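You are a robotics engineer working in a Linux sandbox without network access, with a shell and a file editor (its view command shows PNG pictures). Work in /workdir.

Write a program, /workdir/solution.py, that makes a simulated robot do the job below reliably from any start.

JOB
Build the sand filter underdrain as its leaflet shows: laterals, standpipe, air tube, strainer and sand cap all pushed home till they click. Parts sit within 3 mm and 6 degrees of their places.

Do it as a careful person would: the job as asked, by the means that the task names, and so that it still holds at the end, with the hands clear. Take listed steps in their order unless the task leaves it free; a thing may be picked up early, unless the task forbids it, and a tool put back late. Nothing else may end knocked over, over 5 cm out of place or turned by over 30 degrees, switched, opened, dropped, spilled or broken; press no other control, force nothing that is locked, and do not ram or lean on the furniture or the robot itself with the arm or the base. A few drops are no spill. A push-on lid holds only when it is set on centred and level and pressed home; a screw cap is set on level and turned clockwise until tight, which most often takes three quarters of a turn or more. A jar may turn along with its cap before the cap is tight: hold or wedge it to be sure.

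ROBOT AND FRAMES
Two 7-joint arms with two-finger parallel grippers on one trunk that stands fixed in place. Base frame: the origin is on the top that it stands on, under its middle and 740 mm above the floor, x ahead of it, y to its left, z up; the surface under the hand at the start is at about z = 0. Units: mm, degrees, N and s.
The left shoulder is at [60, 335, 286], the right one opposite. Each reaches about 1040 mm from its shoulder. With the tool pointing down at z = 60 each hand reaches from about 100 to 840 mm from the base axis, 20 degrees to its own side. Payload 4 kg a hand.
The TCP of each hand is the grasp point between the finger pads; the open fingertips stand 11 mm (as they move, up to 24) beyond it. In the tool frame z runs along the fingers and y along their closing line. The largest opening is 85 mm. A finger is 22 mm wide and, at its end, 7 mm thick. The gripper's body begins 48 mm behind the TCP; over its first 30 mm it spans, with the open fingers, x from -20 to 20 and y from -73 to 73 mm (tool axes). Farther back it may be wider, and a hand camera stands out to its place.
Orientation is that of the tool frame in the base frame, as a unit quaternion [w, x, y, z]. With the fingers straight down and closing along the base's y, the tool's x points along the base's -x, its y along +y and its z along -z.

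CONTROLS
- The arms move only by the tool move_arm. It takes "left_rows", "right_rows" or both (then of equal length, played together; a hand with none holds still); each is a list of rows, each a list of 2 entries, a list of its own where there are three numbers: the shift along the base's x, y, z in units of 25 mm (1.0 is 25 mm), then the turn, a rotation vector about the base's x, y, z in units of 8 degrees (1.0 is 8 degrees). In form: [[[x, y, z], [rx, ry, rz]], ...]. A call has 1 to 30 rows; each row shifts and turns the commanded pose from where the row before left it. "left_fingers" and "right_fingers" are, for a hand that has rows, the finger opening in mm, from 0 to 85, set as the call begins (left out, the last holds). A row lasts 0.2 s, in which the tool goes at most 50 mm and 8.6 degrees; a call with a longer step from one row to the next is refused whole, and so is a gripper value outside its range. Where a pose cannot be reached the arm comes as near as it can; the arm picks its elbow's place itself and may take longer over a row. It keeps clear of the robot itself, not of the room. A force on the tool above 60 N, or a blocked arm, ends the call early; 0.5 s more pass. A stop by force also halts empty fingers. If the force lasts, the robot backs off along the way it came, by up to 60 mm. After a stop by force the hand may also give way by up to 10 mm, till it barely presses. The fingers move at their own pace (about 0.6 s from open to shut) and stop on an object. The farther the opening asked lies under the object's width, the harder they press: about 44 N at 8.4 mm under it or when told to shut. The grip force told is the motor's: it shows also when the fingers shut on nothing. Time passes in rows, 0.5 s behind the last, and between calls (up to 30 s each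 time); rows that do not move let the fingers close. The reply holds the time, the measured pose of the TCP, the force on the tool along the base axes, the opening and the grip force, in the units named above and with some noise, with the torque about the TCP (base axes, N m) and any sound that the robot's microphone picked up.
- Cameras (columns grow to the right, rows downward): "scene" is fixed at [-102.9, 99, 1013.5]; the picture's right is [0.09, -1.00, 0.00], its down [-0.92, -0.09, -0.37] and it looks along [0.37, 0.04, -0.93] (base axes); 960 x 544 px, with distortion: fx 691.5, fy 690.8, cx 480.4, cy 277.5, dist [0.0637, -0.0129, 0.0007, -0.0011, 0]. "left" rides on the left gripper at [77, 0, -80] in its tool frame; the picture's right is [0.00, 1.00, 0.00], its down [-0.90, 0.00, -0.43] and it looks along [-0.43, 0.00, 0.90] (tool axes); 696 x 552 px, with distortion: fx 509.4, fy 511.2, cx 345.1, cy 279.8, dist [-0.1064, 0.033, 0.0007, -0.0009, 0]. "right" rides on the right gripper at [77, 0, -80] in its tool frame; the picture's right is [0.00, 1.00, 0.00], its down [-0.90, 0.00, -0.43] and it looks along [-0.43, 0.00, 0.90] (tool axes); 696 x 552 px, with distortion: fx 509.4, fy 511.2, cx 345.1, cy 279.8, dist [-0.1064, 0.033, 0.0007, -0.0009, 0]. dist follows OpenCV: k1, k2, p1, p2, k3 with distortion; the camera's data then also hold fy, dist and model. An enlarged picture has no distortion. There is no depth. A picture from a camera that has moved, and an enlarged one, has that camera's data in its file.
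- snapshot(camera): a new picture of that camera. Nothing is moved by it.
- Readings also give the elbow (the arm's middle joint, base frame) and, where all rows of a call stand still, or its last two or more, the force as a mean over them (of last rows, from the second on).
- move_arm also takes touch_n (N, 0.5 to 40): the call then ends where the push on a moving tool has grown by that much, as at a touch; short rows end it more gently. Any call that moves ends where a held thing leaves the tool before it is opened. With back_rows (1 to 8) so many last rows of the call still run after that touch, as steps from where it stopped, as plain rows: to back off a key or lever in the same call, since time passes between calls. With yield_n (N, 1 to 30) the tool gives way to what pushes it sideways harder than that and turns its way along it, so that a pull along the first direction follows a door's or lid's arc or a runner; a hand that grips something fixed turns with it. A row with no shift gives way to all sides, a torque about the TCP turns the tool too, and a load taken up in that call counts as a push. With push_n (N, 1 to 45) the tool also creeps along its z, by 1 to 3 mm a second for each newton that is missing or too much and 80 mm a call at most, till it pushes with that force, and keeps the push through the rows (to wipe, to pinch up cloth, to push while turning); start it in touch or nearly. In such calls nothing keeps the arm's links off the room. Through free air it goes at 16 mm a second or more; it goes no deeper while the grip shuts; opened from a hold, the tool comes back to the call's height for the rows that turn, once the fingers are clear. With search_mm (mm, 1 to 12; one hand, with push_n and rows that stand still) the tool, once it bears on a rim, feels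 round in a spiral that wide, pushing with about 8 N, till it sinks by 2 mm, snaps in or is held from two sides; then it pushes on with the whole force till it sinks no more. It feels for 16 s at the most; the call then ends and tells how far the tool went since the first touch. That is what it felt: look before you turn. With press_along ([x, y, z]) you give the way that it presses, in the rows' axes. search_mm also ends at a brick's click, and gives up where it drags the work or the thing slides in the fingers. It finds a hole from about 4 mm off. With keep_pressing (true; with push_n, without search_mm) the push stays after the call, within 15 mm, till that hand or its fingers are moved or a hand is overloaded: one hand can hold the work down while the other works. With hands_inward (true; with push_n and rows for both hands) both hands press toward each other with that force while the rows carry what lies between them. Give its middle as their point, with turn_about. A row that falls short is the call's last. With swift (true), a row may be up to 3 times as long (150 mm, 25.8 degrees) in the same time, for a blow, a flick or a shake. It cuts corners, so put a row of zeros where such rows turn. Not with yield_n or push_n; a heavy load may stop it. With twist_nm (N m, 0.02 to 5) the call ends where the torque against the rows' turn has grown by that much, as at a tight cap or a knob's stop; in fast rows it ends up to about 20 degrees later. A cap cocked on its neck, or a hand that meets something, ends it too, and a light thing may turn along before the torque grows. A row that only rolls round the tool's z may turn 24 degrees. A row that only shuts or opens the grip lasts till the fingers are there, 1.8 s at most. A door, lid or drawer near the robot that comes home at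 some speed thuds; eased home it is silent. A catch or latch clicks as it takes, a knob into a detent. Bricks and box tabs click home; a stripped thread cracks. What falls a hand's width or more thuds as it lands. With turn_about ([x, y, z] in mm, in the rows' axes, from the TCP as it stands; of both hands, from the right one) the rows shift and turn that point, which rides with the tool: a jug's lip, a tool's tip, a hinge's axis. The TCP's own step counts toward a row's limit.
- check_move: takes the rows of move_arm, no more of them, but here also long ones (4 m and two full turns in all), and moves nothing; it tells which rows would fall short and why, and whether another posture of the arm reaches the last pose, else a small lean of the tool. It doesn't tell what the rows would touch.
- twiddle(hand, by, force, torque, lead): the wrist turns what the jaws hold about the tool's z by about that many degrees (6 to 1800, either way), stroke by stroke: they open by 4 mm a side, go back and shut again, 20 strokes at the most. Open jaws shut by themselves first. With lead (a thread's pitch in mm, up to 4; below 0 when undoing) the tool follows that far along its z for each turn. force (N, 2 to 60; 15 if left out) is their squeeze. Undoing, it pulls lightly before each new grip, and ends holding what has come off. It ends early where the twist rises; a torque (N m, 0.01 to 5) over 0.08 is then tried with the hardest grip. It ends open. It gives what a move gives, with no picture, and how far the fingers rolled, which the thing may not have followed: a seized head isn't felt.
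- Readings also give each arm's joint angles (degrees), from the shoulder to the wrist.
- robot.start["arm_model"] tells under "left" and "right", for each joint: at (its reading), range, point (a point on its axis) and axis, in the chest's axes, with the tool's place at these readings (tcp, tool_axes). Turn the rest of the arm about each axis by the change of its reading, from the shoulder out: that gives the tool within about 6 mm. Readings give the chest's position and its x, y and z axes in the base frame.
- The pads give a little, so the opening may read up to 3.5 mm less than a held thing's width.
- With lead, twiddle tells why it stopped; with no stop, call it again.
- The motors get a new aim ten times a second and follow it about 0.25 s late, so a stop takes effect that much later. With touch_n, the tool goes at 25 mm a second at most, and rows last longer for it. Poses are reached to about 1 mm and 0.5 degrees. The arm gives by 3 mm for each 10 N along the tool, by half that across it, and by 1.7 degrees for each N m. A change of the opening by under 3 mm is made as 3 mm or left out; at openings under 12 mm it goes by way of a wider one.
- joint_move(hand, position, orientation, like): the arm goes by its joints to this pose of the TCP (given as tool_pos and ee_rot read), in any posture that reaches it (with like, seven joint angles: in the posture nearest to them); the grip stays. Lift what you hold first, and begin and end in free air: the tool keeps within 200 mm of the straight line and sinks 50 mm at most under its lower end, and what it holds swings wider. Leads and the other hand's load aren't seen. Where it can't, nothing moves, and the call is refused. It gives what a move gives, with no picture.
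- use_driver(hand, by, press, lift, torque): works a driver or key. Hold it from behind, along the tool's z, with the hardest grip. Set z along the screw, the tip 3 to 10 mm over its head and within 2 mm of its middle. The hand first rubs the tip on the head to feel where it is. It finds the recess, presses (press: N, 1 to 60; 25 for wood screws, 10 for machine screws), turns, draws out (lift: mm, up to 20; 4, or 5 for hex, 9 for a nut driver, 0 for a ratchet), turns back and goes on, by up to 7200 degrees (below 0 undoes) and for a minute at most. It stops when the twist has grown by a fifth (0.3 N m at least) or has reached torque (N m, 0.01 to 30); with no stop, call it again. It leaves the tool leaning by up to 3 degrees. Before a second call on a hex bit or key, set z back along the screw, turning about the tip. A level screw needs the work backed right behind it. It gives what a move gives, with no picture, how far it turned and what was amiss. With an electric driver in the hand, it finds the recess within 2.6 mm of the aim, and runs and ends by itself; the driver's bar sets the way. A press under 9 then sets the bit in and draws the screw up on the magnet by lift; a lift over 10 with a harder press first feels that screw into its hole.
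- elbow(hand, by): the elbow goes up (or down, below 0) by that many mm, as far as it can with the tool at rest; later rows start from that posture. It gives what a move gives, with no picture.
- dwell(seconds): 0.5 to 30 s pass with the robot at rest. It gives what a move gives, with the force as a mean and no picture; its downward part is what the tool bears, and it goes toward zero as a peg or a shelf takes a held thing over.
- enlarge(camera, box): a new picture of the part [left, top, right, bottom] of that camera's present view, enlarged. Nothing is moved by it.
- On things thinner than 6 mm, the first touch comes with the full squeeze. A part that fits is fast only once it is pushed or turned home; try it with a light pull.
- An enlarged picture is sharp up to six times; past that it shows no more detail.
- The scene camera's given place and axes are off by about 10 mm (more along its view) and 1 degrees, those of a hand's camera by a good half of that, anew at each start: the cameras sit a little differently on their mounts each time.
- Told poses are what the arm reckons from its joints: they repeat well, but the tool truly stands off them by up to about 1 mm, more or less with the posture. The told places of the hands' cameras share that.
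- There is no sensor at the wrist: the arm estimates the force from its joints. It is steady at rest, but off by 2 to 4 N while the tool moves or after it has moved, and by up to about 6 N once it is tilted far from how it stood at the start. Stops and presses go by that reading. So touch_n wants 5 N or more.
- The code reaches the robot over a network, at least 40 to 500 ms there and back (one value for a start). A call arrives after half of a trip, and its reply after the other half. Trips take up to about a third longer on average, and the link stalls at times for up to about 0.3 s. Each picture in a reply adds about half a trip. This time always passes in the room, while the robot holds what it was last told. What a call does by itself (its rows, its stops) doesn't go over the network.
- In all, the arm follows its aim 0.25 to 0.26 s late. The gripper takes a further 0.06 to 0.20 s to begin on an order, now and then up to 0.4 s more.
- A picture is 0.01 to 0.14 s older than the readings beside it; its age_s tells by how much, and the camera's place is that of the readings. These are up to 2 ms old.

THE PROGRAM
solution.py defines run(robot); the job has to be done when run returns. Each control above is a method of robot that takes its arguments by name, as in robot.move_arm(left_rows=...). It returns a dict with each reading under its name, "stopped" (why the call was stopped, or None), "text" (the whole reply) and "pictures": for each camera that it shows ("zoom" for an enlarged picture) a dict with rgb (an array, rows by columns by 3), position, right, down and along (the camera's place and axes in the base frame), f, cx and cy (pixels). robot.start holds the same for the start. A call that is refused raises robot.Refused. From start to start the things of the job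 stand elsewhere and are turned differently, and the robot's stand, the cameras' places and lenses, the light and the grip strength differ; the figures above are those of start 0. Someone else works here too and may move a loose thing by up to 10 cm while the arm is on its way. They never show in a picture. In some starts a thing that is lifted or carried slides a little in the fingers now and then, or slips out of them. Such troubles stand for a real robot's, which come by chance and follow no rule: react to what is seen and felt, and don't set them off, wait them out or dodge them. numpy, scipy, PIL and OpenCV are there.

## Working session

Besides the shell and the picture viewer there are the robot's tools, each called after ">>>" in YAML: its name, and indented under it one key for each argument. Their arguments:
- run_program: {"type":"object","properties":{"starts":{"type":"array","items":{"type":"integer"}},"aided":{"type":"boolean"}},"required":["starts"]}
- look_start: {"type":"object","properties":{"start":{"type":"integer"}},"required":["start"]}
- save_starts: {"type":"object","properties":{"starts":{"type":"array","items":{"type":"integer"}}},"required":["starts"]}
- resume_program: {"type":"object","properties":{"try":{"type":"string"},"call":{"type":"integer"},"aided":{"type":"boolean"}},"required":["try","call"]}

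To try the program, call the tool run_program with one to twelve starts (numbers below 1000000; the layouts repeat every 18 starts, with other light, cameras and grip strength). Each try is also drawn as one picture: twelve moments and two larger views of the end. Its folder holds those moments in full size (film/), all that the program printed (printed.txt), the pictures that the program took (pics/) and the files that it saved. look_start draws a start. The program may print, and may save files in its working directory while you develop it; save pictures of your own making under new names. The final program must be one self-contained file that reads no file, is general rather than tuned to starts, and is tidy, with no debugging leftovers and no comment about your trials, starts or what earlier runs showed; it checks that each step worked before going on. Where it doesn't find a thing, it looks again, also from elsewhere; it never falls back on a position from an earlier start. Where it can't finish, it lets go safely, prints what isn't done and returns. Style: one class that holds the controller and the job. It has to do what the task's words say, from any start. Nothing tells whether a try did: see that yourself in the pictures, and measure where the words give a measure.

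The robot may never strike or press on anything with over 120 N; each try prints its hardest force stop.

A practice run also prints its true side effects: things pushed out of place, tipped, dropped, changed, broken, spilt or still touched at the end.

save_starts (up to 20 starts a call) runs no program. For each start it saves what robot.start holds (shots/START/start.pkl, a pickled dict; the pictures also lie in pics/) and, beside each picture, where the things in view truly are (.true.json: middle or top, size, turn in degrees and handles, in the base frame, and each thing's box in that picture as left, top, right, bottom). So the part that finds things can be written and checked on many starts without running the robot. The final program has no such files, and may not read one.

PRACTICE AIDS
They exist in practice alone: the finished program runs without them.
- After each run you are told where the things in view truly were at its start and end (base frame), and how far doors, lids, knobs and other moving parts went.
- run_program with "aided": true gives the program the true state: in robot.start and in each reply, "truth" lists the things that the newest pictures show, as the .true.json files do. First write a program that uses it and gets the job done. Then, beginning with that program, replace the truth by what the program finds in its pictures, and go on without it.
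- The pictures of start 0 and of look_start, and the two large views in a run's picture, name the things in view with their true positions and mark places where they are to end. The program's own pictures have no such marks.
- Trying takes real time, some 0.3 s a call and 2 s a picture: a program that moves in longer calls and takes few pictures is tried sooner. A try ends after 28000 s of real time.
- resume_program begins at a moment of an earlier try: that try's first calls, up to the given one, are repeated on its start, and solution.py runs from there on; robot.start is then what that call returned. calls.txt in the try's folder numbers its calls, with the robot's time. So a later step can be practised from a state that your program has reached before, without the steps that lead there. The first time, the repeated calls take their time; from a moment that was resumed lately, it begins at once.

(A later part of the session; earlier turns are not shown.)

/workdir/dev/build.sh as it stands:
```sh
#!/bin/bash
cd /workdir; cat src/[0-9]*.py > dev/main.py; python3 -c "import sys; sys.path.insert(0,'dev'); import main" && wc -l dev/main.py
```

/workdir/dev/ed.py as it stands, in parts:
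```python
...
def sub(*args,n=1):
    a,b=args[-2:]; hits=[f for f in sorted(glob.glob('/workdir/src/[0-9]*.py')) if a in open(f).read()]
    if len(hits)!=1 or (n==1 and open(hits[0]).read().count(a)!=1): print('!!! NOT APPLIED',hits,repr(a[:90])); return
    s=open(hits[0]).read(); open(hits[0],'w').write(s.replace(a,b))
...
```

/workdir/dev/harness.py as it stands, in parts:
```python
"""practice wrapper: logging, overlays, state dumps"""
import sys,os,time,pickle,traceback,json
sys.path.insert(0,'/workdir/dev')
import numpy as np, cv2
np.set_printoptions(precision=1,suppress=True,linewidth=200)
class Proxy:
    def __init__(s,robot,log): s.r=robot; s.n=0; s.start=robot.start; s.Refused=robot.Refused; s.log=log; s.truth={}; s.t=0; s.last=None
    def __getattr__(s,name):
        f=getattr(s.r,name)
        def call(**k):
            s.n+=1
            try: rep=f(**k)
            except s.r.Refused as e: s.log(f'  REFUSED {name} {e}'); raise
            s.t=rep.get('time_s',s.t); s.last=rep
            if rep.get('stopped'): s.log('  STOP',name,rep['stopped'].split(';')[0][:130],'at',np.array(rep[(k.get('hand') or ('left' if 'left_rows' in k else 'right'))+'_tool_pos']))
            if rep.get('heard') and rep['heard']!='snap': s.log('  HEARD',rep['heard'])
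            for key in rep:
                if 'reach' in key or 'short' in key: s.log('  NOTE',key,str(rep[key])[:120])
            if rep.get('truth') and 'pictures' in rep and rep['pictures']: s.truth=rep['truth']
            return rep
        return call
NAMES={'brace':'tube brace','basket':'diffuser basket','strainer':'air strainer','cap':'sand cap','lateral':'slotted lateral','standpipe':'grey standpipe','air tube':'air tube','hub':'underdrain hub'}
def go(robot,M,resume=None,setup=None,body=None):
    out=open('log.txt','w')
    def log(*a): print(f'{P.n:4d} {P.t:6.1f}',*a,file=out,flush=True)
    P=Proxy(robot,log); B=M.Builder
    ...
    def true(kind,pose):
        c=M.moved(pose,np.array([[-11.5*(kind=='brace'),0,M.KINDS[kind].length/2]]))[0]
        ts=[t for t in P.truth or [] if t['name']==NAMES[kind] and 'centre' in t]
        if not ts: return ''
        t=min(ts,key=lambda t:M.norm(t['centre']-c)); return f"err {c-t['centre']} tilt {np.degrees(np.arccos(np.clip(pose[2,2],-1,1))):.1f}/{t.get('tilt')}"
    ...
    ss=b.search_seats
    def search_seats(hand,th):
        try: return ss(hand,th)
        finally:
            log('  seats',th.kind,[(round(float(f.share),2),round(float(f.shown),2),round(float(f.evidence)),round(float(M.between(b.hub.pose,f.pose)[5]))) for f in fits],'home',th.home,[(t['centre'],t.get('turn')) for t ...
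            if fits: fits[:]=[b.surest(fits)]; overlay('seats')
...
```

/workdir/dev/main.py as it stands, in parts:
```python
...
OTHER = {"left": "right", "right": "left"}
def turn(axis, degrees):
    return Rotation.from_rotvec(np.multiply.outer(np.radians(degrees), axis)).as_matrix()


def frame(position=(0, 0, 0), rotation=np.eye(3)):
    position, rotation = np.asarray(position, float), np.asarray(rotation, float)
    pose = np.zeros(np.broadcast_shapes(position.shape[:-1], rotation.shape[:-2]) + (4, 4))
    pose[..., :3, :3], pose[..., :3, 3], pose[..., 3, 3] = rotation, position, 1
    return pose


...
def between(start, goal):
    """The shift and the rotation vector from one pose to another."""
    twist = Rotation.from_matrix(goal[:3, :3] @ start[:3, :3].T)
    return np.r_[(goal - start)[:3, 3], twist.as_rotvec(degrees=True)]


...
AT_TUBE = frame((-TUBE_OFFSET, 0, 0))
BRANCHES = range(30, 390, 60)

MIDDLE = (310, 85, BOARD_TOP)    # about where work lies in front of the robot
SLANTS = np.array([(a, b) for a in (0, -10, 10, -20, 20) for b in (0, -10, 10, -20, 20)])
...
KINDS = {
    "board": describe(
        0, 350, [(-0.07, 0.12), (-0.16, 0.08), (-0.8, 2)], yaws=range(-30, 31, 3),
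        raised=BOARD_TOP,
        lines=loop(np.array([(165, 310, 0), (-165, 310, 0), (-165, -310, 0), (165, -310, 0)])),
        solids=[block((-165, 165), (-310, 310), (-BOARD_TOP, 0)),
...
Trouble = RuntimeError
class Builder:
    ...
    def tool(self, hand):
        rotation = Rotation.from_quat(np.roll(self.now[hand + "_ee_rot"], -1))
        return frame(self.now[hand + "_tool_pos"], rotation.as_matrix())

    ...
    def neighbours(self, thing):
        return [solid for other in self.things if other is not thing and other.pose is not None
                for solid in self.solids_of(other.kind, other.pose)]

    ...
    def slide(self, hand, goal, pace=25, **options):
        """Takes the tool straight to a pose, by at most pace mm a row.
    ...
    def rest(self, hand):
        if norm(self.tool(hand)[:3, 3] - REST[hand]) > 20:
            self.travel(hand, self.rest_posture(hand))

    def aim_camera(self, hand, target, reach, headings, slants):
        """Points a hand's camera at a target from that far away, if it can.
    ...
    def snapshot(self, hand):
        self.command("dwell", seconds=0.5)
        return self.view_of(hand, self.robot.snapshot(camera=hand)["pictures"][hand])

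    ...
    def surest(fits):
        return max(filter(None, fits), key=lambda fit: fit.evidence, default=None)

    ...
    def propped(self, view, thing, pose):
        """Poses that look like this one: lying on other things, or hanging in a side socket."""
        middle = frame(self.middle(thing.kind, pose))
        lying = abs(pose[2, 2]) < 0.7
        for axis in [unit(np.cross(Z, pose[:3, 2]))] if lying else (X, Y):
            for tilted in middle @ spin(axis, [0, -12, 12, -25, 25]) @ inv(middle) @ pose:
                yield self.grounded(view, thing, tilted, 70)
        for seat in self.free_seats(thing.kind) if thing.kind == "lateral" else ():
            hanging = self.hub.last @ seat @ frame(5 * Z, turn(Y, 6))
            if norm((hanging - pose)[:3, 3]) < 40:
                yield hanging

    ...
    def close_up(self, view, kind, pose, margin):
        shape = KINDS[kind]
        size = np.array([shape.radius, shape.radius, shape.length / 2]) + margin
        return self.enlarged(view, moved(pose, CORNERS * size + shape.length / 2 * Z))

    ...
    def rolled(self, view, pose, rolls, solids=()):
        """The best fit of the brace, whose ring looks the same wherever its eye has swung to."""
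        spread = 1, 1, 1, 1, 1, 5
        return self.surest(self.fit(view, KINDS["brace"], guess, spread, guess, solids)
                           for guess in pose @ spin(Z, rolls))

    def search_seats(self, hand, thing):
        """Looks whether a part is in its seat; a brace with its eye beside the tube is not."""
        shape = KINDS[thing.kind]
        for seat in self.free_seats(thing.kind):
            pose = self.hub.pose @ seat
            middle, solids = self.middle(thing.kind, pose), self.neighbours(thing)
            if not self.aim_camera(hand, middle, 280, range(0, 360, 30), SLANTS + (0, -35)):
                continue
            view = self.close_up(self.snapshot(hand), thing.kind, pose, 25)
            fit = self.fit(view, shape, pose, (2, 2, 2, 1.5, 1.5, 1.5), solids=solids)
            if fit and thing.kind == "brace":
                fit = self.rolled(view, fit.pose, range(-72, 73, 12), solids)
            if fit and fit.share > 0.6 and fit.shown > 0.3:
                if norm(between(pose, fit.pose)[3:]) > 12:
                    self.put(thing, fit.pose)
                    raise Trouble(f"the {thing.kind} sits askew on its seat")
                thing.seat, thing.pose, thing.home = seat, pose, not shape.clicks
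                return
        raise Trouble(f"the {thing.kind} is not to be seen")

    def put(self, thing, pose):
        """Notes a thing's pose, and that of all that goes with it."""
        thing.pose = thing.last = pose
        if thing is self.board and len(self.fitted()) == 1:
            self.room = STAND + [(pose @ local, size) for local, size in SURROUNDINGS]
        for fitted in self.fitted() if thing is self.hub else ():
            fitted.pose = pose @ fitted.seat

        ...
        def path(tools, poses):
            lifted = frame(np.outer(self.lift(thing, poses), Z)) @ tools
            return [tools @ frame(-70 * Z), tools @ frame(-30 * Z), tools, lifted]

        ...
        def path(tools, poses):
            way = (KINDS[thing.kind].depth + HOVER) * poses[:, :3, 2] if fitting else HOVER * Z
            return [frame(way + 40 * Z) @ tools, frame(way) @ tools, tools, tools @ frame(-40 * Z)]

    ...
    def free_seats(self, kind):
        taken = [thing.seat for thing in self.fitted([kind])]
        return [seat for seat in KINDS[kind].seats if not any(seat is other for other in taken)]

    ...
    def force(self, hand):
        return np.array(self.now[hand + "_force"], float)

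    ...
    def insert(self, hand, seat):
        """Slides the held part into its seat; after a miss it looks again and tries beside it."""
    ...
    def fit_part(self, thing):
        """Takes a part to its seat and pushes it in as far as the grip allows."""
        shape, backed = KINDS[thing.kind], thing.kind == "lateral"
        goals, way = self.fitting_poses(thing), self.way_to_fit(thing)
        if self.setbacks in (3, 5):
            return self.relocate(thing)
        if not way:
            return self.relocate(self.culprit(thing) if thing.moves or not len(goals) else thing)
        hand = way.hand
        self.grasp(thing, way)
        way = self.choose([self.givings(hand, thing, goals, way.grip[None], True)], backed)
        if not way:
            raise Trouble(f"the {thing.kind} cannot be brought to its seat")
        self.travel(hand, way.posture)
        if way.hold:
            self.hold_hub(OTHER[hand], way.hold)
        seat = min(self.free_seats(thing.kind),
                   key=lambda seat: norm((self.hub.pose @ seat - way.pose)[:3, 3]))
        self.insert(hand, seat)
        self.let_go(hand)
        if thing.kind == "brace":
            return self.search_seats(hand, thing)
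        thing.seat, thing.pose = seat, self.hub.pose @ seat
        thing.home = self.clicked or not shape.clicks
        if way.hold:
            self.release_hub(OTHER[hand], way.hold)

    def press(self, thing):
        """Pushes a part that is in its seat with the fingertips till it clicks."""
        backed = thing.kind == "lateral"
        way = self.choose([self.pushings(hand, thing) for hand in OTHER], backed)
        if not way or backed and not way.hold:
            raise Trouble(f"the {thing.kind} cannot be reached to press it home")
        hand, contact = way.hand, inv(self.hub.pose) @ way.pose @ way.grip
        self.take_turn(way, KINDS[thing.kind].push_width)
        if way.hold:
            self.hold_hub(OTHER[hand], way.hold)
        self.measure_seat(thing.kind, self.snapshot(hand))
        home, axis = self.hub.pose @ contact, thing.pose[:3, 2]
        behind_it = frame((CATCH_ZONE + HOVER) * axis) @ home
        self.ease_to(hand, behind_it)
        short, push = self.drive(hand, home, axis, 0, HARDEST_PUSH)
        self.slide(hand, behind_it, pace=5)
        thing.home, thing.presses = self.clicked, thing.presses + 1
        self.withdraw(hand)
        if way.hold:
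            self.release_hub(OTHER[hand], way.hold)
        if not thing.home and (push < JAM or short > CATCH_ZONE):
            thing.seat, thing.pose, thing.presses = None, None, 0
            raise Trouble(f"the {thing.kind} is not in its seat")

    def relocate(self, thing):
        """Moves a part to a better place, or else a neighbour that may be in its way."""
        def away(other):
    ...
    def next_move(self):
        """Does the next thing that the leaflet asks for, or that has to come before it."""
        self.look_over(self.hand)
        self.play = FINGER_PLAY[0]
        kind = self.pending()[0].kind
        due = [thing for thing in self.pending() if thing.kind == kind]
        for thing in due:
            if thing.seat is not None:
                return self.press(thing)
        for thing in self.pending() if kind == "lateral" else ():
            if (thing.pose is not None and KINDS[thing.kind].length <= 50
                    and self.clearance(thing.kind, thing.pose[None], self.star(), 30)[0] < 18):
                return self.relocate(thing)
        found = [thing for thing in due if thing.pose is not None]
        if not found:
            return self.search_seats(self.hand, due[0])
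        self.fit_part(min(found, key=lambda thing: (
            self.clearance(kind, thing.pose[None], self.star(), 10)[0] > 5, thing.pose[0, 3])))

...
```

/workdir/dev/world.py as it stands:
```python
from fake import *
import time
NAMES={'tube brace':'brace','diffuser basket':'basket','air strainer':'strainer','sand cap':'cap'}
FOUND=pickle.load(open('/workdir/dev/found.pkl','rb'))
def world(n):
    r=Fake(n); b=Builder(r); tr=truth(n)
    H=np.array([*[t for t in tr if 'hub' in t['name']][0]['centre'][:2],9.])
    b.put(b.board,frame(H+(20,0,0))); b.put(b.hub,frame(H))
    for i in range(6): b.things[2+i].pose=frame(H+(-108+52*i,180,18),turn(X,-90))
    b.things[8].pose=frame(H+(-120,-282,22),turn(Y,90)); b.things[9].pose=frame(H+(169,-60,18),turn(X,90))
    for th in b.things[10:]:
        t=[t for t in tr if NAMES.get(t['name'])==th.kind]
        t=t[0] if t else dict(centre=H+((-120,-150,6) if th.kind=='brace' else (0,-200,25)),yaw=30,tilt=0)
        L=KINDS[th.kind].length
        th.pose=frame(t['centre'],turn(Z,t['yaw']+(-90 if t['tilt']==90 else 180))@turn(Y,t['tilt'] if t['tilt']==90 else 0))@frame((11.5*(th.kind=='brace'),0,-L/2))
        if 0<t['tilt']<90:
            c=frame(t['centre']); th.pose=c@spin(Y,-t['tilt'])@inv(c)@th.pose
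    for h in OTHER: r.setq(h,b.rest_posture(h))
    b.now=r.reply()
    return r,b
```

View /tmp/a.png

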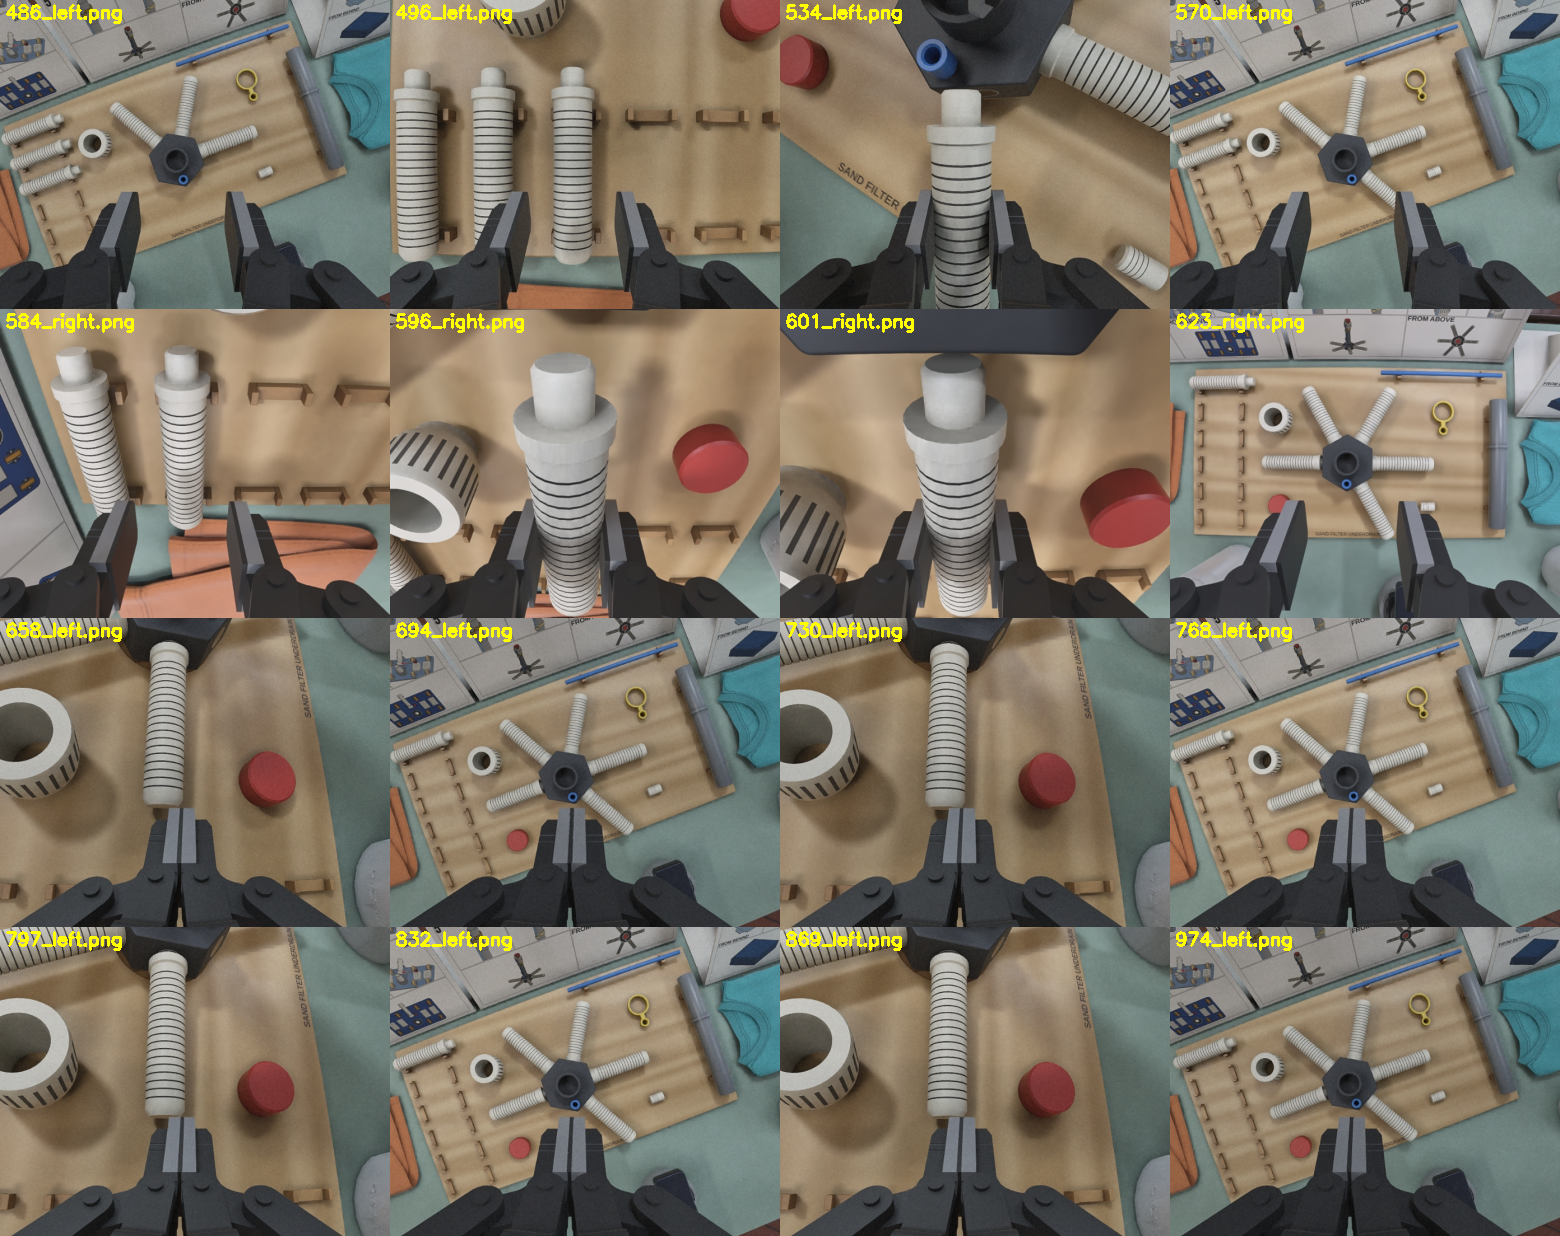

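```bash
cd /workdir/dev; python3 - <<'E'
from ed import *
sub('''BRANCHES = range(30, 390, 60)
''','''HANGING = frame(5 * Z, turn(Y, 6))    # a lateral that has sagged in its socket, from its seat
BRANCHES = range(30, 390, 60)
''')
sub("hanging = self.hub.last @ seat @ frame(5 * Z, turn(Y, 6))","hanging = self.hub.last @ seat @ HANGING")
between('''    def search_seats(self, hand, thing):''','''    def put(self, thing, pose):''','''    def search_seats(self, hand, thing, seats):
        """Looks whether a part is in one of these seats.

        A lateral that sags there is not, nor is a brace with its eye beside the tube.
        """
        shape, may_sag = KINDS[thing.kind], thing.kind == "lateral"
        thing.seat = None
        self.rest(OTHER[hand])
        for seat in seats:
            pose = self.hub.pose @ seat
            middle, solids = self.middle(thing.kind, pose), self.neighbours(thing)
            if not self.aim_camera(hand, middle, 280, range(0, 360, 30), SLANTS + (0, -35)):
                continue
            view = self.close_up(self.snapshot(hand), thing.kind, pose, 25)
            fit = self.surest(self.fit(view, shape, guess, (2, 2, 2, 1.5, 1.5, 1.5), solids=solids)
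                              for guess in [pose] + [pose @ HANGING] * may_sag)
            if fit and thing.kind == "brace":
                fit = self.rolled(view, fit.pose, range(-72, 73, 12), solids)
            if fit and fit.share > 0.6 and fit.shown > 0.3:
                if norm(between(pose, fit.pose)[3:]) > (3 if may_sag else 12):
                    self.put(thing, fit.pose)
                    raise Trouble(f"the {thing.kind} sits askew on its seat")
                thing.seat, thing.pose, thing.home = seat, pose, not shape.clicks
                return
        raise Trouble(f"the {thing.kind} is not to be seen")

''')
sub("return self.search_seats(hand, thing)","return self.search_seats(hand, thing, [seat])")
sub("return self.search_seats(self.hand, due[0])","return self.search_seats(self.hand, due[0], self.free_seats(kind))")
sub('''            raise Trouble(f"the {thing.kind} is not in its seat")
''','''            raise Trouble(f"the {thing.kind} is not in its seat")
        if not thing.home and thing.kind == "lateral":
            self.search_seats(hand, thing, [thing.seat])
''')
E
cat ed.py; bash build.sh; diff -r ../src ../src_v7; awk 'length>100' main.py
```

```text
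import glob
def sub(*args,n=1):
    a,b=args[-2:]; hits=[f for f in sorted(glob.glob('/workdir/src/[0-9]*.py')) if a in open(f).read()]
    if len(hits)!=1 or (n==1 and open(hits[0]).read().count(a)!=1): print('!!! NOT APPLIED',hits,repr(a[:90])); return
    s=open(hits[0]).read(); open(hits[0],'w').write(s.replace(a,b))
def between(a,b,new):
    f,=[f for f in glob.glob('/workdir/src/[0-9]*.py') if a in open(f).read()]
    s=open(f).read(); i=s.index(a); j=s.index(b,i); open(f,'w').write(s[:i]+new+s[j:])
H,MO,C,A,S,F,P,J='00_head.py 10_models.py 20_class.py 30_arm.py 40_sight.py 45_find.py 50_plan.py 60_job.py'.split()
1857 dev/main.py
diff -r ../src/10_models.py ../src_v7/10_models.py
26d25
< HANGING = frame(5 * Z, turn(Y, 6))    # a lateral that has sagged in its socket, from its seat
diff -r ../src/45_find.py ../src_v7/45_find.py
125c125
<             hanging = self.hub.last @ seat @ HANGING
---
>             hanging = self.hub.last @ seat @ frame(5 * Z, turn(Y, 6))
171,179c171,174
<     def search_seats(self, hand, thing, seats):
<         """Looks whether a part is in one of these seats.
< 
<         A lateral that sags there is not, nor is a brace with its eye beside the tube.
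<         """
<         shape, may_sag = KINDS[thing.kind], thing.kind == "lateral"
<         thing.seat = None
<         self.rest(OTHER[hand])
<         for seat in seats:
---
>     def search_seats(self, hand, thing):
>         """Looks whether a part is in its seat; a brace with its eye beside the tube is not."""
>         shape = KINDS[thing.kind]
>         for seat in self.free_seats(thing.kind):
185,186c180
<             fit = self.surest(self.fit(view, shape, guess, (2, 2, 2, 1.5, 1.5, 1.5), solids=solids)
<                               for guess in [pose] + [pose @ HANGING] * may_sag)
---
>             fit = self.fit(view, shape, pose, (2, 2, 2, 1.5, 1.5, 1.5), solids=solids)
190c184
<                 if norm(between(pose, fit.pose)[3:]) > (3 if may_sag else 12):
---
>                 if norm(between(pose, fit.pose)[3:]) > 12:
diff -r ../src/60_job.py ../src_v7/60_job.py
230c230
<             return self.search_seats(hand, thing, [seat])
---
>             return self.search_seats(hand, thing)
259,260d258
<         if not thing.home and thing.kind == "lateral":
<             self.search_seats(hand, thing, [thing.seat])
347c345
<             return self.search_seats(self.hand, due[0], self.free_seats(kind))
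---
>             return self.search_seats(self.hand, due[0])
```

```bash
cd /workdir/dev; python3 - <<'E'
s=open('harness.py').read()
s=s.replace("    def search_seats(hand,th):\n        try: return ss(hand,th)","    def search_seats(hand,th,seats):\n        try: return ss(hand,th,seats)")
s=s.replace("round(float(M.between(b.hub.pose,f.pose)[5]))) for f in fits]","M.between(b.hub.pose@seats[0],f.pose)) for f in (sorted(fits,key=lambda f:-f.evidence)[:2])]")
s=s.replace("[(t['centre'],t.get('turn')) for t in P.truth or [] if t['name']==NAMES[th.kind] and 'centre' in t]","th.pose is not None and true(th.kind,th.pose)")
open('harness.py','w').write(s)
for f in ('p2.py','mc.py'):
    s=open(f).read().replace("def search_seats(hand,th):","def search_seats(hand,th,seats):"); open(f,'w').write(s)
open('hang.py','w').write('''import sys,os
sys.path.insert(0,'/workdir/dev')
import main as M, harness, numpy as np
M.print=lambda *a:None
def setup(b):
    g=np.random.default_rng(int(abs(np.sum(b.now['pictures']['scene']['position']))*1000)); dr=b.drive; done=set(); silent=[]
    def drive(hand,home,axis,depth,limit):
        th=b.arms[hand].load
        if th is None:
            if silent: silent.pop(); b.log('INJECT light press'); limit=M.JAM+1
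            return dr(hand,home,axis,depth,limit)
        weak=b.force(M.OTHER[hand])[2]<M.HOLDING_PUSH/2
        if id(th) in done or not weak and g.random()>0.4: return dr(hand,home,axis,depth,limit)
        short,push=dr(hand,home,axis,depth,M.JAM)
        if short<3.5 and not b.clicked:
            done.add(id(th)); back=float(g.choice([0,2,3.5,3.5,5])); b.log('INJECT back',back)
            if back: b.slide(hand,M.frame(back*axis)@b.tool(hand),pace=3)
            else: silent.append(1)
        return short,push
    b.drive=drive
    pe=b.pending; b.pending=lambda:pe() if pe() and pe()[0].kind=='lateral' else []
def run(robot):
    harness.go(robot,M,setup=setup)
''')
E
cd ..; cp dev/hang.py solution.py
```

```text
(no output)
```

>>> run_program:
  starts: [736,15,8,3]
  aided: true

```text
start 736: the program ran to its end; ended at 1896 s after 1321 calls; force stops 1, the hardest at 60 N; side effects: none; picture: runs/046_start736/film.png
truly, at the start (base frame, mm): tube brace middle [133.0, 86.0, 15.0], turned 106.0 degrees; diffuser basket middle [404.0, 219.0, 34.0], turned 24.0 degrees; slotted lateral middle [162.0, 352.0, 27.0], turned 0.0 degrees; slotted lateral middle [214.0, 352.0, 27.0], turned 0.0 degrees; slotted lateral middle [266.0, 352.0, 27.0], turned 0.0 degrees; slotted lateral middle [318.0, 352.0, 27.0], turned 0.0 degrees; slotted lateral middle [370.0, 352.0, 27.0], turned 0.0 degrees; slotted lateral middle [422.0, 352.0, 27.0], turned 0.0 degrees; grey standpipe middle [270.0, -172.0, 31.0], turned -90.0 degrees; air tube middle [439.0, -66.0, 27.0], turned 180.0 degrees; air strainer middle [221.0, -46.0, 17.0], turned 164.0 degrees; sand cap middle [320.0, 20.0, 18.0], turned 55.0 degrees; underdrain leaflet middle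 [569.0, 10.0, 133.0], turned -90.0 degrees; underdrain hub middle [270.0, 110.0, 44.0], turned -90.0 degrees; underdrain board middle [290.0, 110.0, 14.0], turned -90.0 degrees; vacuum head leaflet middle [569.0, 440.0, 133.0], turned -90.0 degrees
truly, at the end (base frame, mm): tube brace middle [357.0, -67.0, 15.0], turned -90.0 degrees; diffuser basket middle [350.0, 242.0, 34.0], turned 26.0 degrees; slotted lateral middle [270.0, 19.0, 39.0], turned -1.0 degrees; slotted lateral middle [351.0, 63.0, 39.0], turned 59.0 degrees; slotted lateral middle [353.0, 156.0, 39.0], turned -61.0 degrees; slotted lateral middle [191.0, 66.0, 39.0], turned -61.0 degrees; slotted lateral middle [273.0, 203.0, 39.0], turned -1.0 degrees; slotted lateral middle [193.0, 159.0, 39.0], turned 59.0 degrees; grey standpipe middle [271.0, -170.0, 31.0], turned -90.0 degrees; air tube middle [440.0, -65.0, 27.0], turned 180.0 degrees; air strainer middle [191.0, -20.0, 17.0], turned 0.0 degrees; sand cap middle [190.0, 240.0, 18.0], turned 24.0 degrees; underdrain hub middle [272.0, 111.0, 44.0], turned -91.0 degrees; underdrain board middle [291.0, 111.0, 14.0], turned -90.0 degrees; kit box leaflet middle [454.0, -410.0, 121.0], turned -90.0 degrees; teal swim shirt middle [254.0, -369.0, 11.0], its own corners (two of the hem, then the upper outer ends) [[230.0, -249.0, 13.0], [296.0, -251.0, 9.0], [324.0, -338.0, 9.0], [182.0, -336.0, 11.0]], the middle of its top edge [252.0, -244.0, 8.0], 27% lying open
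END t 1895.6

start 15: the program ran to its end; ended at 1536 s after 934 calls; force stops 0; side effects: none; picture: runs/046_start15/film.png
truly, at the start (base frame, mm): tube brace middle [429.0, -20.0, 15.0], turned 145.0 degrees; diffuser basket middle [435.0, -111.0, 34.0], turned 79.0 degrees; slotted lateral middle [212.0, 302.0, 27.0], turned 0.0 degrees; slotted lateral middle [264.0, 302.0, 27.0], turned 0.0 degrees; slotted lateral middle [316.0, 302.0, 27.0], turned 0.0 degrees; slotted lateral middle [368.0, 302.0, 27.0], turned 0.0 degrees; slotted lateral middle [420.0, 302.0, 27.0], turned 0.0 degrees; slotted lateral middle [472.0, 302.0, 27.0], turned 0.0 degrees; grey standpipe middle [320.0, -222.0, 31.0], turned -90.0 degrees; air tube middle [489.0, -116.0, 27.0], turned 180.0 degrees; air strainer middle [230.0, -50.0, 17.0], turned 96.0 degrees; sand cap middle [213.0, -103.0, 18.0], turned -30.0 degrees; vacuum head leaflet middle [619.0, 390.0, 133.0], turned -90.0 degrees; underdrain leaflet middle [619.0, -40.0, 133.0], turned -90.0 degrees; underdrain hub middle [320.0, 60.0, 44.0], turned -90.0 degrees; underdrain board middle [340.0, 60.0, 14.0], turned -90.0 degrees
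truly, at the end (base frame, mm): tube brace middle [230.0, 187.0, 15.0], turned -90.0 degrees; diffuser basket middle [437.0, -113.0, 34.0], turned 79.0 degrees; slotted lateral middle [243.0, 12.0, 39.0], turned -60.0 degrees; slotted lateral middle [403.0, 104.0, 39.0], turned 120.0 degrees; slotted lateral middle [323.0, 150.0, 39.0], turned 0.0 degrees; slotted lateral middle [323.0, -35.0, 39.0], turned 180.0 degrees; slotted lateral middle [403.0, 11.0, 39.0], turned -120.0 degrees; slotted lateral middle [243.0, 104.0, 39.0], turned 60.0 degrees; grey standpipe middle [322.0, -223.0, 31.0], turned -90.0 degrees; air tube middle [491.0, -118.0, 27.0], turned 180.0 degrees; air strainer middle [234.0, -51.0, 17.0], turned 6.0 degrees; sand cap middle [215.0, -105.0, 18.0], turned -30.0 degrees; kit box leaflet middle [504.0, -460.0, 121.0], turned -90.0 degrees; orange swim shorts middle [360.0, 573.0, 9.0], its own corners (two of the hem, then the upper outer ends) [[422.0, 391.0, 4.0], [436.0, 411.0, 13.0], [514.0, 525.0, 2.0], [514.0, 514.0, 14.0]], the middle of its top edge [518.0, 704.0, 17.0], 33% lying open; teal swim shirt middle [304.0, -419.0, 11.0], its own corners (two of the hem, then the upper outer ends) [[280.0, -299.0, 13.0], [346.0, -301.0, 9.0], [374.0, -388.0, 9.0], [232.0, -386.0, 11.0]], the middle of its top edge [302.0, -294.0, 8.0], 27% lying open; silver electrode plate middle [165.0, -585.0, 71.0], turned -90.0 degrees
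END t 1535.8

start 8: the program ran to its end; ended at 1738 s after 1177 calls; force stops 0; side effects: none; picture: runs/046_start8/film.png
truly, at the start (base frame, mm): tube brace middle [134.0, 142.0, 15.0], turned 154.0 degrees; diffuser basket middle [204.0, -6.0, 34.0], turned 113.0 degrees; slotted lateral middle [162.0, 352.0, 27.0], turned 0.0 degrees; slotted lateral middle [214.0, 352.0, 27.0], turned 0.0 degrees; slotted lateral middle [266.0, 352.0, 27.0], turned 0.0 degrees; slotted lateral middle [318.0, 352.0, 27.0], turned 0.0 degrees; slotted lateral middle [370.0, 352.0, 27.0], turned 0.0 degrees; slotted lateral middle [422.0, 352.0, 27.0], turned 0.0 degrees; grey standpipe middle [270.0, -172.0, 31.0], turned -90.0 degrees; air tube middle [439.0, -66.0, 27.0], turned 180.0 degrees; air strainer middle [142.0, 217.0, 17.0], turned -77.0 degrees; sand cap middle [391.0, 56.0, 18.0], turned -26.0 degrees; vacuum head leaflet middle [569.0, 440.0, 133.0], turned -90.0 degrees; underdrain leaflet middle [569.0, 10.0, 133.0], turned -90.0 degrees; underdrain hub middle [270.0, 110.0, 44.0], turned -90.0 degrees; orange swim shorts middle [310.0, 623.0, 9.0], its own corners (two of the hem, then the upper outer ends) [[372.0, 441.0, 4.0], [386.0, 461.0, 13.0], [464.0, 575.0, 2.0], [464.0, 564.0, 14.0]], the middle of its top edge [468.0, 754.0, 17.0], 33% lying open
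truly, at the end (base frame, mm): tube brace middle [361.0, -68.0, 15.0], turned -60.0 degrees; diffuser basket middle [205.0, -8.0, 34.0], turned 113.0 degrees; slotted lateral middle [270.0, 201.0, 39.0], turned 1.0 degrees; slotted lateral middle [274.0, 16.0, 39.0], turned 1.0 degrees; slotted lateral middle [351.0, 157.0, 39.0], turned -59.0 degrees; slotted lateral middle [353.0, 64.0, 39.0], turned -119.0 degrees; slotted lateral middle [191.0, 153.0, 39.0], turned 61.0 degrees; slotted lateral middle [193.0, 61.0, 39.0], turned 121.0 degrees; grey standpipe middle [271.0, -173.0, 31.0], turned -90.0 degrees; air tube middle [440.0, -68.0, 27.0], turned 180.0 degrees; air strainer middle [348.0, 239.0, 17.0], turned -150.0 degrees; sand cap middle [190.0, 239.0, 18.0], turned 2.0 degrees; kit box leaflet middle [454.0, -410.0, 121.0], turned -90.0 degrees; orange swim shorts middle [310.0, 623.0, 9.0], its own corners (two of the hem, then the upper outer ends) [[372.0, 441.0, 4.0], [386.0, 461.0, 13.0], [464.0, 575.0, 2.0], [464.0, 564.0, 14.0]], the middle of its top edge [468.0, 754.0, 17.0], 33% lying open; vacuum head leaflet middle [569.0, 440.0, 133.0], turned -90.0 degrees; teal swim shirt middle [254.0, -369.0, 11.0], its own corners (two of the hem, then the upper outer ends) [[230.0, -249.0, 13.0], [296.0, -251.0, 9.0], [324.0, -338.0, 9.0], [182.0, -336.0, 11.0]], the middle of its top edge [252.0, -244.0, 8.0], 27% lying open
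truly, parts that move: kitchen scale tare button slides from 0 (shut) to 2 (open) mm: -0 at the start, -0 to -0 on the way, -0 at the end
END t 1738.3

start 3: the program ran to its end; ended at 1860 s after 1150 calls; force stops 0; side effects: none; picture: runs/046_start3/film.png
truly, at the start (base frame, mm): tube brace middle [414.0, -52.0, 15.0], turned -17.0 degrees; diffuser basket middle [257.0, -147.0, 34.0], turned 69.0 degrees; slotted lateral middle [212.0, 302.0, 27.0], turned 0.0 degrees; slotted lateral middle [264.0, 302.0, 27.0], turned 0.0 degrees; slotted lateral middle [316.0, 302.0, 27.0], turned 0.0 degrees; slotted lateral middle [368.0, 302.0, 27.0], turned 0.0 degrees; slotted lateral middle [420.0, 302.0, 27.0], turned 0.0 degrees; slotted lateral middle [472.0, 302.0, 27.0], turned 0.0 degrees; grey standpipe middle [320.0, -222.0, 31.0], turned -90.0 degrees; air tube middle [489.0, -116.0, 27.0], turned 180.0 degrees; air strainer middle [184.0, 95.0, 17.0], turned -140.0 degrees; sand cap middle [232.0, -64.0, 18.0], turned 40.0 degrees; underdrain hub middle [320.0, 60.0, 44.0], turned -90.0 degrees; vacuum head leaflet middle [619.0, 390.0, 133.0], turned -90.0 degrees; underdrain board middle [340.0, 60.0, 14.0], turned -90.0 degrees; underdrain leaflet middle [619.0, -40.0, 133.0], turned -90.0 degrees
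truly, at the end (base frame, mm): tube brace middle [420.0, -117.0, 15.0], turned -30.0 degrees; diffuser basket middle [267.0, -149.0, 34.0], turned 69.0 degrees; slotted lateral middle [249.0, 14.0, 39.0], turned -62.0 degrees; slotted lateral middle [413.0, 100.0, 39.0], turned 118.0 degrees; slotted lateral middle [334.0, 149.0, 39.0], turned -2.0 degrees; slotted lateral middle [409.0, 8.0, 39.0], turned -122.0 degrees; slotted lateral middle [327.0, -35.0, 39.0], turned 178.0 degrees; slotted lateral middle [253.0, 106.0, 39.0], turned 58.0 degrees; grey standpipe middle [329.0, -224.0, 31.0], turned -90.0 degrees; air tube middle [498.0, -119.0, 27.0], turned 180.0 degrees; air strainer middle [250.0, 189.0, 17.0], turned -90.0 degrees; sand cap middle [242.0, -66.0, 18.0], turned 40.0 degrees; kit box leaflet middle [504.0, -460.0, 121.0], turned -90.0 degrees; orange swim shorts middle [360.0, 573.0, 9.0], its own corners (two of the hem, then the upper outer ends) [[422.0, 391.0, 4.0], [436.0, 411.0, 13.0], [514.0, 525.0, 2.0], [514.0, 514.0, 14.0]], the middle of its top edge [518.0, 704.0, 17.0], 33% lying open; teal swim shirt middle [304.0, -419.0, 11.0], its own corners (two of the hem, then the upper outer ends) [[280.0, -299.0, 13.0], [346.0, -301.0, 9.0], [374.0, -388.0, 9.0], [232.0, -386.0, 11.0]], the middle of its top edge [302.0, -294.0, 8.0], 27% lying open; silver electrode plate middle [165.0, -585.0, 71.0], turned -90.0 degrees
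END t 1859.4
```

```bash
cd /workdir; cp dev/final_v7.py solution.py; for r in runs/046_*; do echo "=== $r"; grep -E "INJECT|TROUBLE|seats |drive|BUG|END|STOP" $r/log.txt | grep -v "held thing left" | sed -E 's/ str [0-9]+ :.*//' | cut -c1-200 | sed -E 's/^ *([0-9]+) +[0-9.]+ +/\1 /; s/array//g; s/  +/ /g'; done
```

```text
=== runs/046_start15
150 drive lateral 90 left silent end 0.9/10
150 INJECT back 3.5
212 drive PRESS 90 left silent end 2.0/50
216 search_seats left lateral [([[ 0., -1., 0., 0.],
226 seats lateral [(0.8, 0.85, 120, ([ 1. , 3.1, -0.6, -2.2, 0. , -0.7])), (0.76, 0.85, 116, ([-0.1, 3.1, 1. , -3.3, -0.1, -1.4]))] home False err [-2.2 -1.5 3.4] tilt 90.1/94
275 drive PRESS 90 left CLICK end -0.9/25
356 drive lateral 210 left CLICK end -1.5/27
435 drive lateral 30 left CLICK end -0.8/30
523 drive lateral 270 left CLICK end -2.4/24
602 drive lateral 330 left silent end 0.9/10
602 INJECT back 3.5
669 drive PRESS 330 right silent end -5.7/-1
673 TROUBLE the lateral is not in its seat
756 drive lateral 330 right CLICK end -0.5/34
811 drive lateral 150 right silent end -0.3/11
811 INJECT back 0.0
846 INJECT light press
857 drive PRESS 150 right silent end 1.4/12
861 search_seats right lateral [([[ -0. , -0.5, -0.9, 
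870 seats lateral [(0.75, 0.93, 137, ([-2.1, 0.9, 1.8, -0.8, -1.5, 0.3])), (0.73, 0.92, 127, ([-1.7, 0.7, 1.7, -1.3, -2.3, -0.1]))] home False err [ 2.7 -0.5 0.8] tilt 90.2/9
920 drive PRESS 150 right CLICK end -1.0/31
934 END cpu 63 undone ['standpipe', 'air tube', 'brace', 'basket', 'strainer', 'cap']
=== runs/046_start3
192 drive lateral 90 left CLICK end -1.1/26
273 drive lateral 210 left silent end 0.2/10
273 INJECT back 3.5
338 drive PRESS 210 left silent end -6.4/44
342 search_seats left lateral [([[ -0. , 0.5, -0.9, 
355 seats lateral [(0.7, 0.92, 117, ([-4.1, -0.7, 0.7, 3.3, -6.1, 2. ])), (0.49, 0.82, 15, ([ 2.9, 1.8, -2.8, 0.6, -1. , 0.1]))] home False err [-0.7 2. 1.1] tilt 97.0/97
355 TROUBLE the lateral sits askew on its seat
427 drive lateral 209 left CLICK end -0.7/25
503 drive lateral 29 left CLICK end -0.1/19
580 drive lateral 269 left silent end 0.2/9
580 INJECT back 3.5
637 drive PRESS 269 right silent end -5.1/1
641 TROUBLE the lateral is not in its seat
721 drive lateral 329 right CLICK end -0.6/21
805 drive lateral 269 left silent end 1.0/10
805 INJECT back 3.5
861 drive PRESS 269 right silent end -5.5/-0
865 TROUBLE the lateral is not in its seat
938 drive lateral 268 right CLICK end 0.2/23
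992 drive lateral 148 right silent end 1.1/10
992 INJECT back 3.5
1052 drive PRESS 148 right silent end -9.5/41
1056 search_seats right lateral [([[ -0. , -0.5, -0.9, 
1066 seats lateral [(0.73, 0.92, 129, ([-0. , 0.4, 1.9, -3.5, -5.8, -2.3])), (0.53, 0.92, 35, ([ 2.8, 0.9, -2.9, -0.7, -1.2, -0.1]))] home False err [-0.7 -0.4 0.5] tilt 96.9/97
1066 TROUBLE the lateral sits askew on its seat
1138 drive lateral 148 right CLICK end -0.8/33
1150 END cpu 81 undone ['standpipe', 'air tube', 'brace', 'basket', 'strainer', 'cap']
=== runs/046_start736
206 drive lateral 30 left CLICK end -0.3/27
294 drive lateral 269 left silent end 0.6/9
294 INJECT back 2.0
359 drive PRESS 270 left silent end -7.0/31
363 search_seats left lateral [([[ -0., 1., -0., -0
376 seats lateral [(0.74, 0.73, 92, ([ 0.9, -3.8, 0.7, 6.2, -0. , -0.5])), (0.74, 0.72, 83, ([ 2. , -3.7, -1.1, 4.7, -0. , -1.5]))] home False err [-1.2 -0.4 -0.1] tilt 96.4/97
376 TROUBLE the lateral sits askew on its seat
472 drive lateral 269 left silent end 0.4/11
530 drive PRESS 269 left silent end 0.5/13
534 search_seats left lateral [([[ -0., 1., -0., -0
546 seats lateral [(0.63, 0.71, 51, ([ 0.7, -2.1, -0. , 1. , -0. , -0.9])), (0.52, 0.71, 20, ([ 0. , -1.8, 1.6, 3.6, -0.1, 0.1]))] home False err [-1. 2.1 1. ] tilt 90.2/92
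597 drive PRESS 269 left CLICK end -0.2/20
679 drive lateral 329 left silent end 1.2/10
679 INJECT back 3.5
747 drive PRESS 329 right silent end -6.9/1
751 TROUBLE the lateral is not in its seat
845 drive lateral 329 right CLICK end -1.0/32
932 drive lateral 209 left CLICK end -0.5/25
992 drive lateral 89 right silent end 0.1/9
992 INJECT back 2.0
1053 drive PRESS 89 left CLICK end -0.0/30
1114 drive lateral 149 right silent end 1.3/10
1114 INJECT back 3.5
1178 STOP move_arm stopped in row 2 (left hand): the force on the tool passed its limit at 60 N (the readings are from after the stop) at [113.4 196.5 44.7]
1178 drive PRESS 149 left silent end 0.1/48
1182 search_seats left lateral [([[ -0. , -0.5, -0.9, 
1190 seats lateral [(0.87, 0.58, 109, ([-4.4, 3.6, 0.2, -3.3, -5.6, -0.7])), (0.61, 0.62, 45, ([ 1.2, 2. , -2.1, -0.8, -1.3, 1.9]))] home False err [-0.1 -0.8 0. ] tilt 96.5/98
1190 TROUBLE the lateral sits askew on its seat
1246 drive lateral 148 right silent end 1.1/10
1311 drive PRESS 149 left CLICK end -0.3/31
1321 END cpu 134 undone ['standpipe', 'air tube', 'brace', 'basket', 'strainer', 'cap']
=== runs/046_start8
212 TROUBLE the lateral is not in the fingers
238 TROUBLE the lateral is not in the fingers
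296 drive lateral 90 right silent end 0.8/13
296 INJECT back 3.5
361 drive PRESS 91 left silent end -4.7/39
365 search_seats left lateral [([[ 0., -1., 0., 0.],
377 seats lateral [(0.86, 0.65, 114, ([ 1.3, 2.6, -0.5, -5.7, -0.1, -0.4])), (0.68, 0.69, 63, ([ 2. , 0.8, -1.4, -2.5, -0. , 1.7]))] home False err [-0.5 0.4 -0.6] tilt 95.9/97
377 TROUBLE the lateral sits askew on its seat
454 drive lateral 32 left CLICK end -0.5/28
530 drive lateral 91 left CLICK end -0.4/20
616 drive lateral 271 left CLICK end 0.1/30
697 drive lateral 331 left CLICK end -0.6/26
760 drive lateral 151 right silent end 0.5/10
760 INJECT back 0.0
811 INJECT light press
819 drive PRESS 152 left silent end 1.0/10
823 search_seats left lateral [([[ -0. , -0.5, -0.9, 
831 seats lateral [(0.83, 0.6, 104, ([-3.3, 1.1, 2.3, -2.1, -3.9, -1. ])), (0.79, 0.64, 102, ([-1.9, 1.9, -0.5, -0.4, -0.7, 0.8]))] home False err [-0.3 1.5 -1.6] tilt 94.5/92
831 TROUBLE the lateral sits askew on its seat
886 drive lateral 151 right silent end 1.2/9
943 drive PRESS 151 left CLICK end -0.0/15
998 drive lateral 211 left silent end 1.4/12
998 INJECT back 3.5
1042 drive PRESS 211 left silent end -6.4/1
1046 TROUBLE the lateral is not in its seat
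1103 drive lateral 211 right silent end 1.2/13
1157 drive PRESS 211 left CLICK end -1.1/18
1177 END cpu 131 undone ['standpipe', 'air tube', 'brace', 'basket', 'strainer', 'cap']
```

```bash
cd /workdir; bash dev/build.sh; cat src/[0-9]*.py > solution.py; cp solution.py dev/final_v8.py; rm -rf src_v8; cp -r src src_v8; awk 'length>100' solution.py | wc -l; grep -cE "open\(|pickle|truth|harness" solution.py; grep -c "^class " solution.py; python3 -c "import solution"; cd dev; OMP_NUM_THREADS=1 timeout 200 python3 p2.py 0 16 | cut -c1-200
```

```text
1857 dev/main.py
0
0
1
16 sim 975 cpu 60 brace:l50/14>P[ 100 -170] baske:l50/-0>P[ 80 130] cap:r70/11>P[-80 130] later:l25/130>30(51) later:l55/179>270(56) later:l35/186>330(44) later:l25/179>210(51) later:r-15/207>90(59)WE
```

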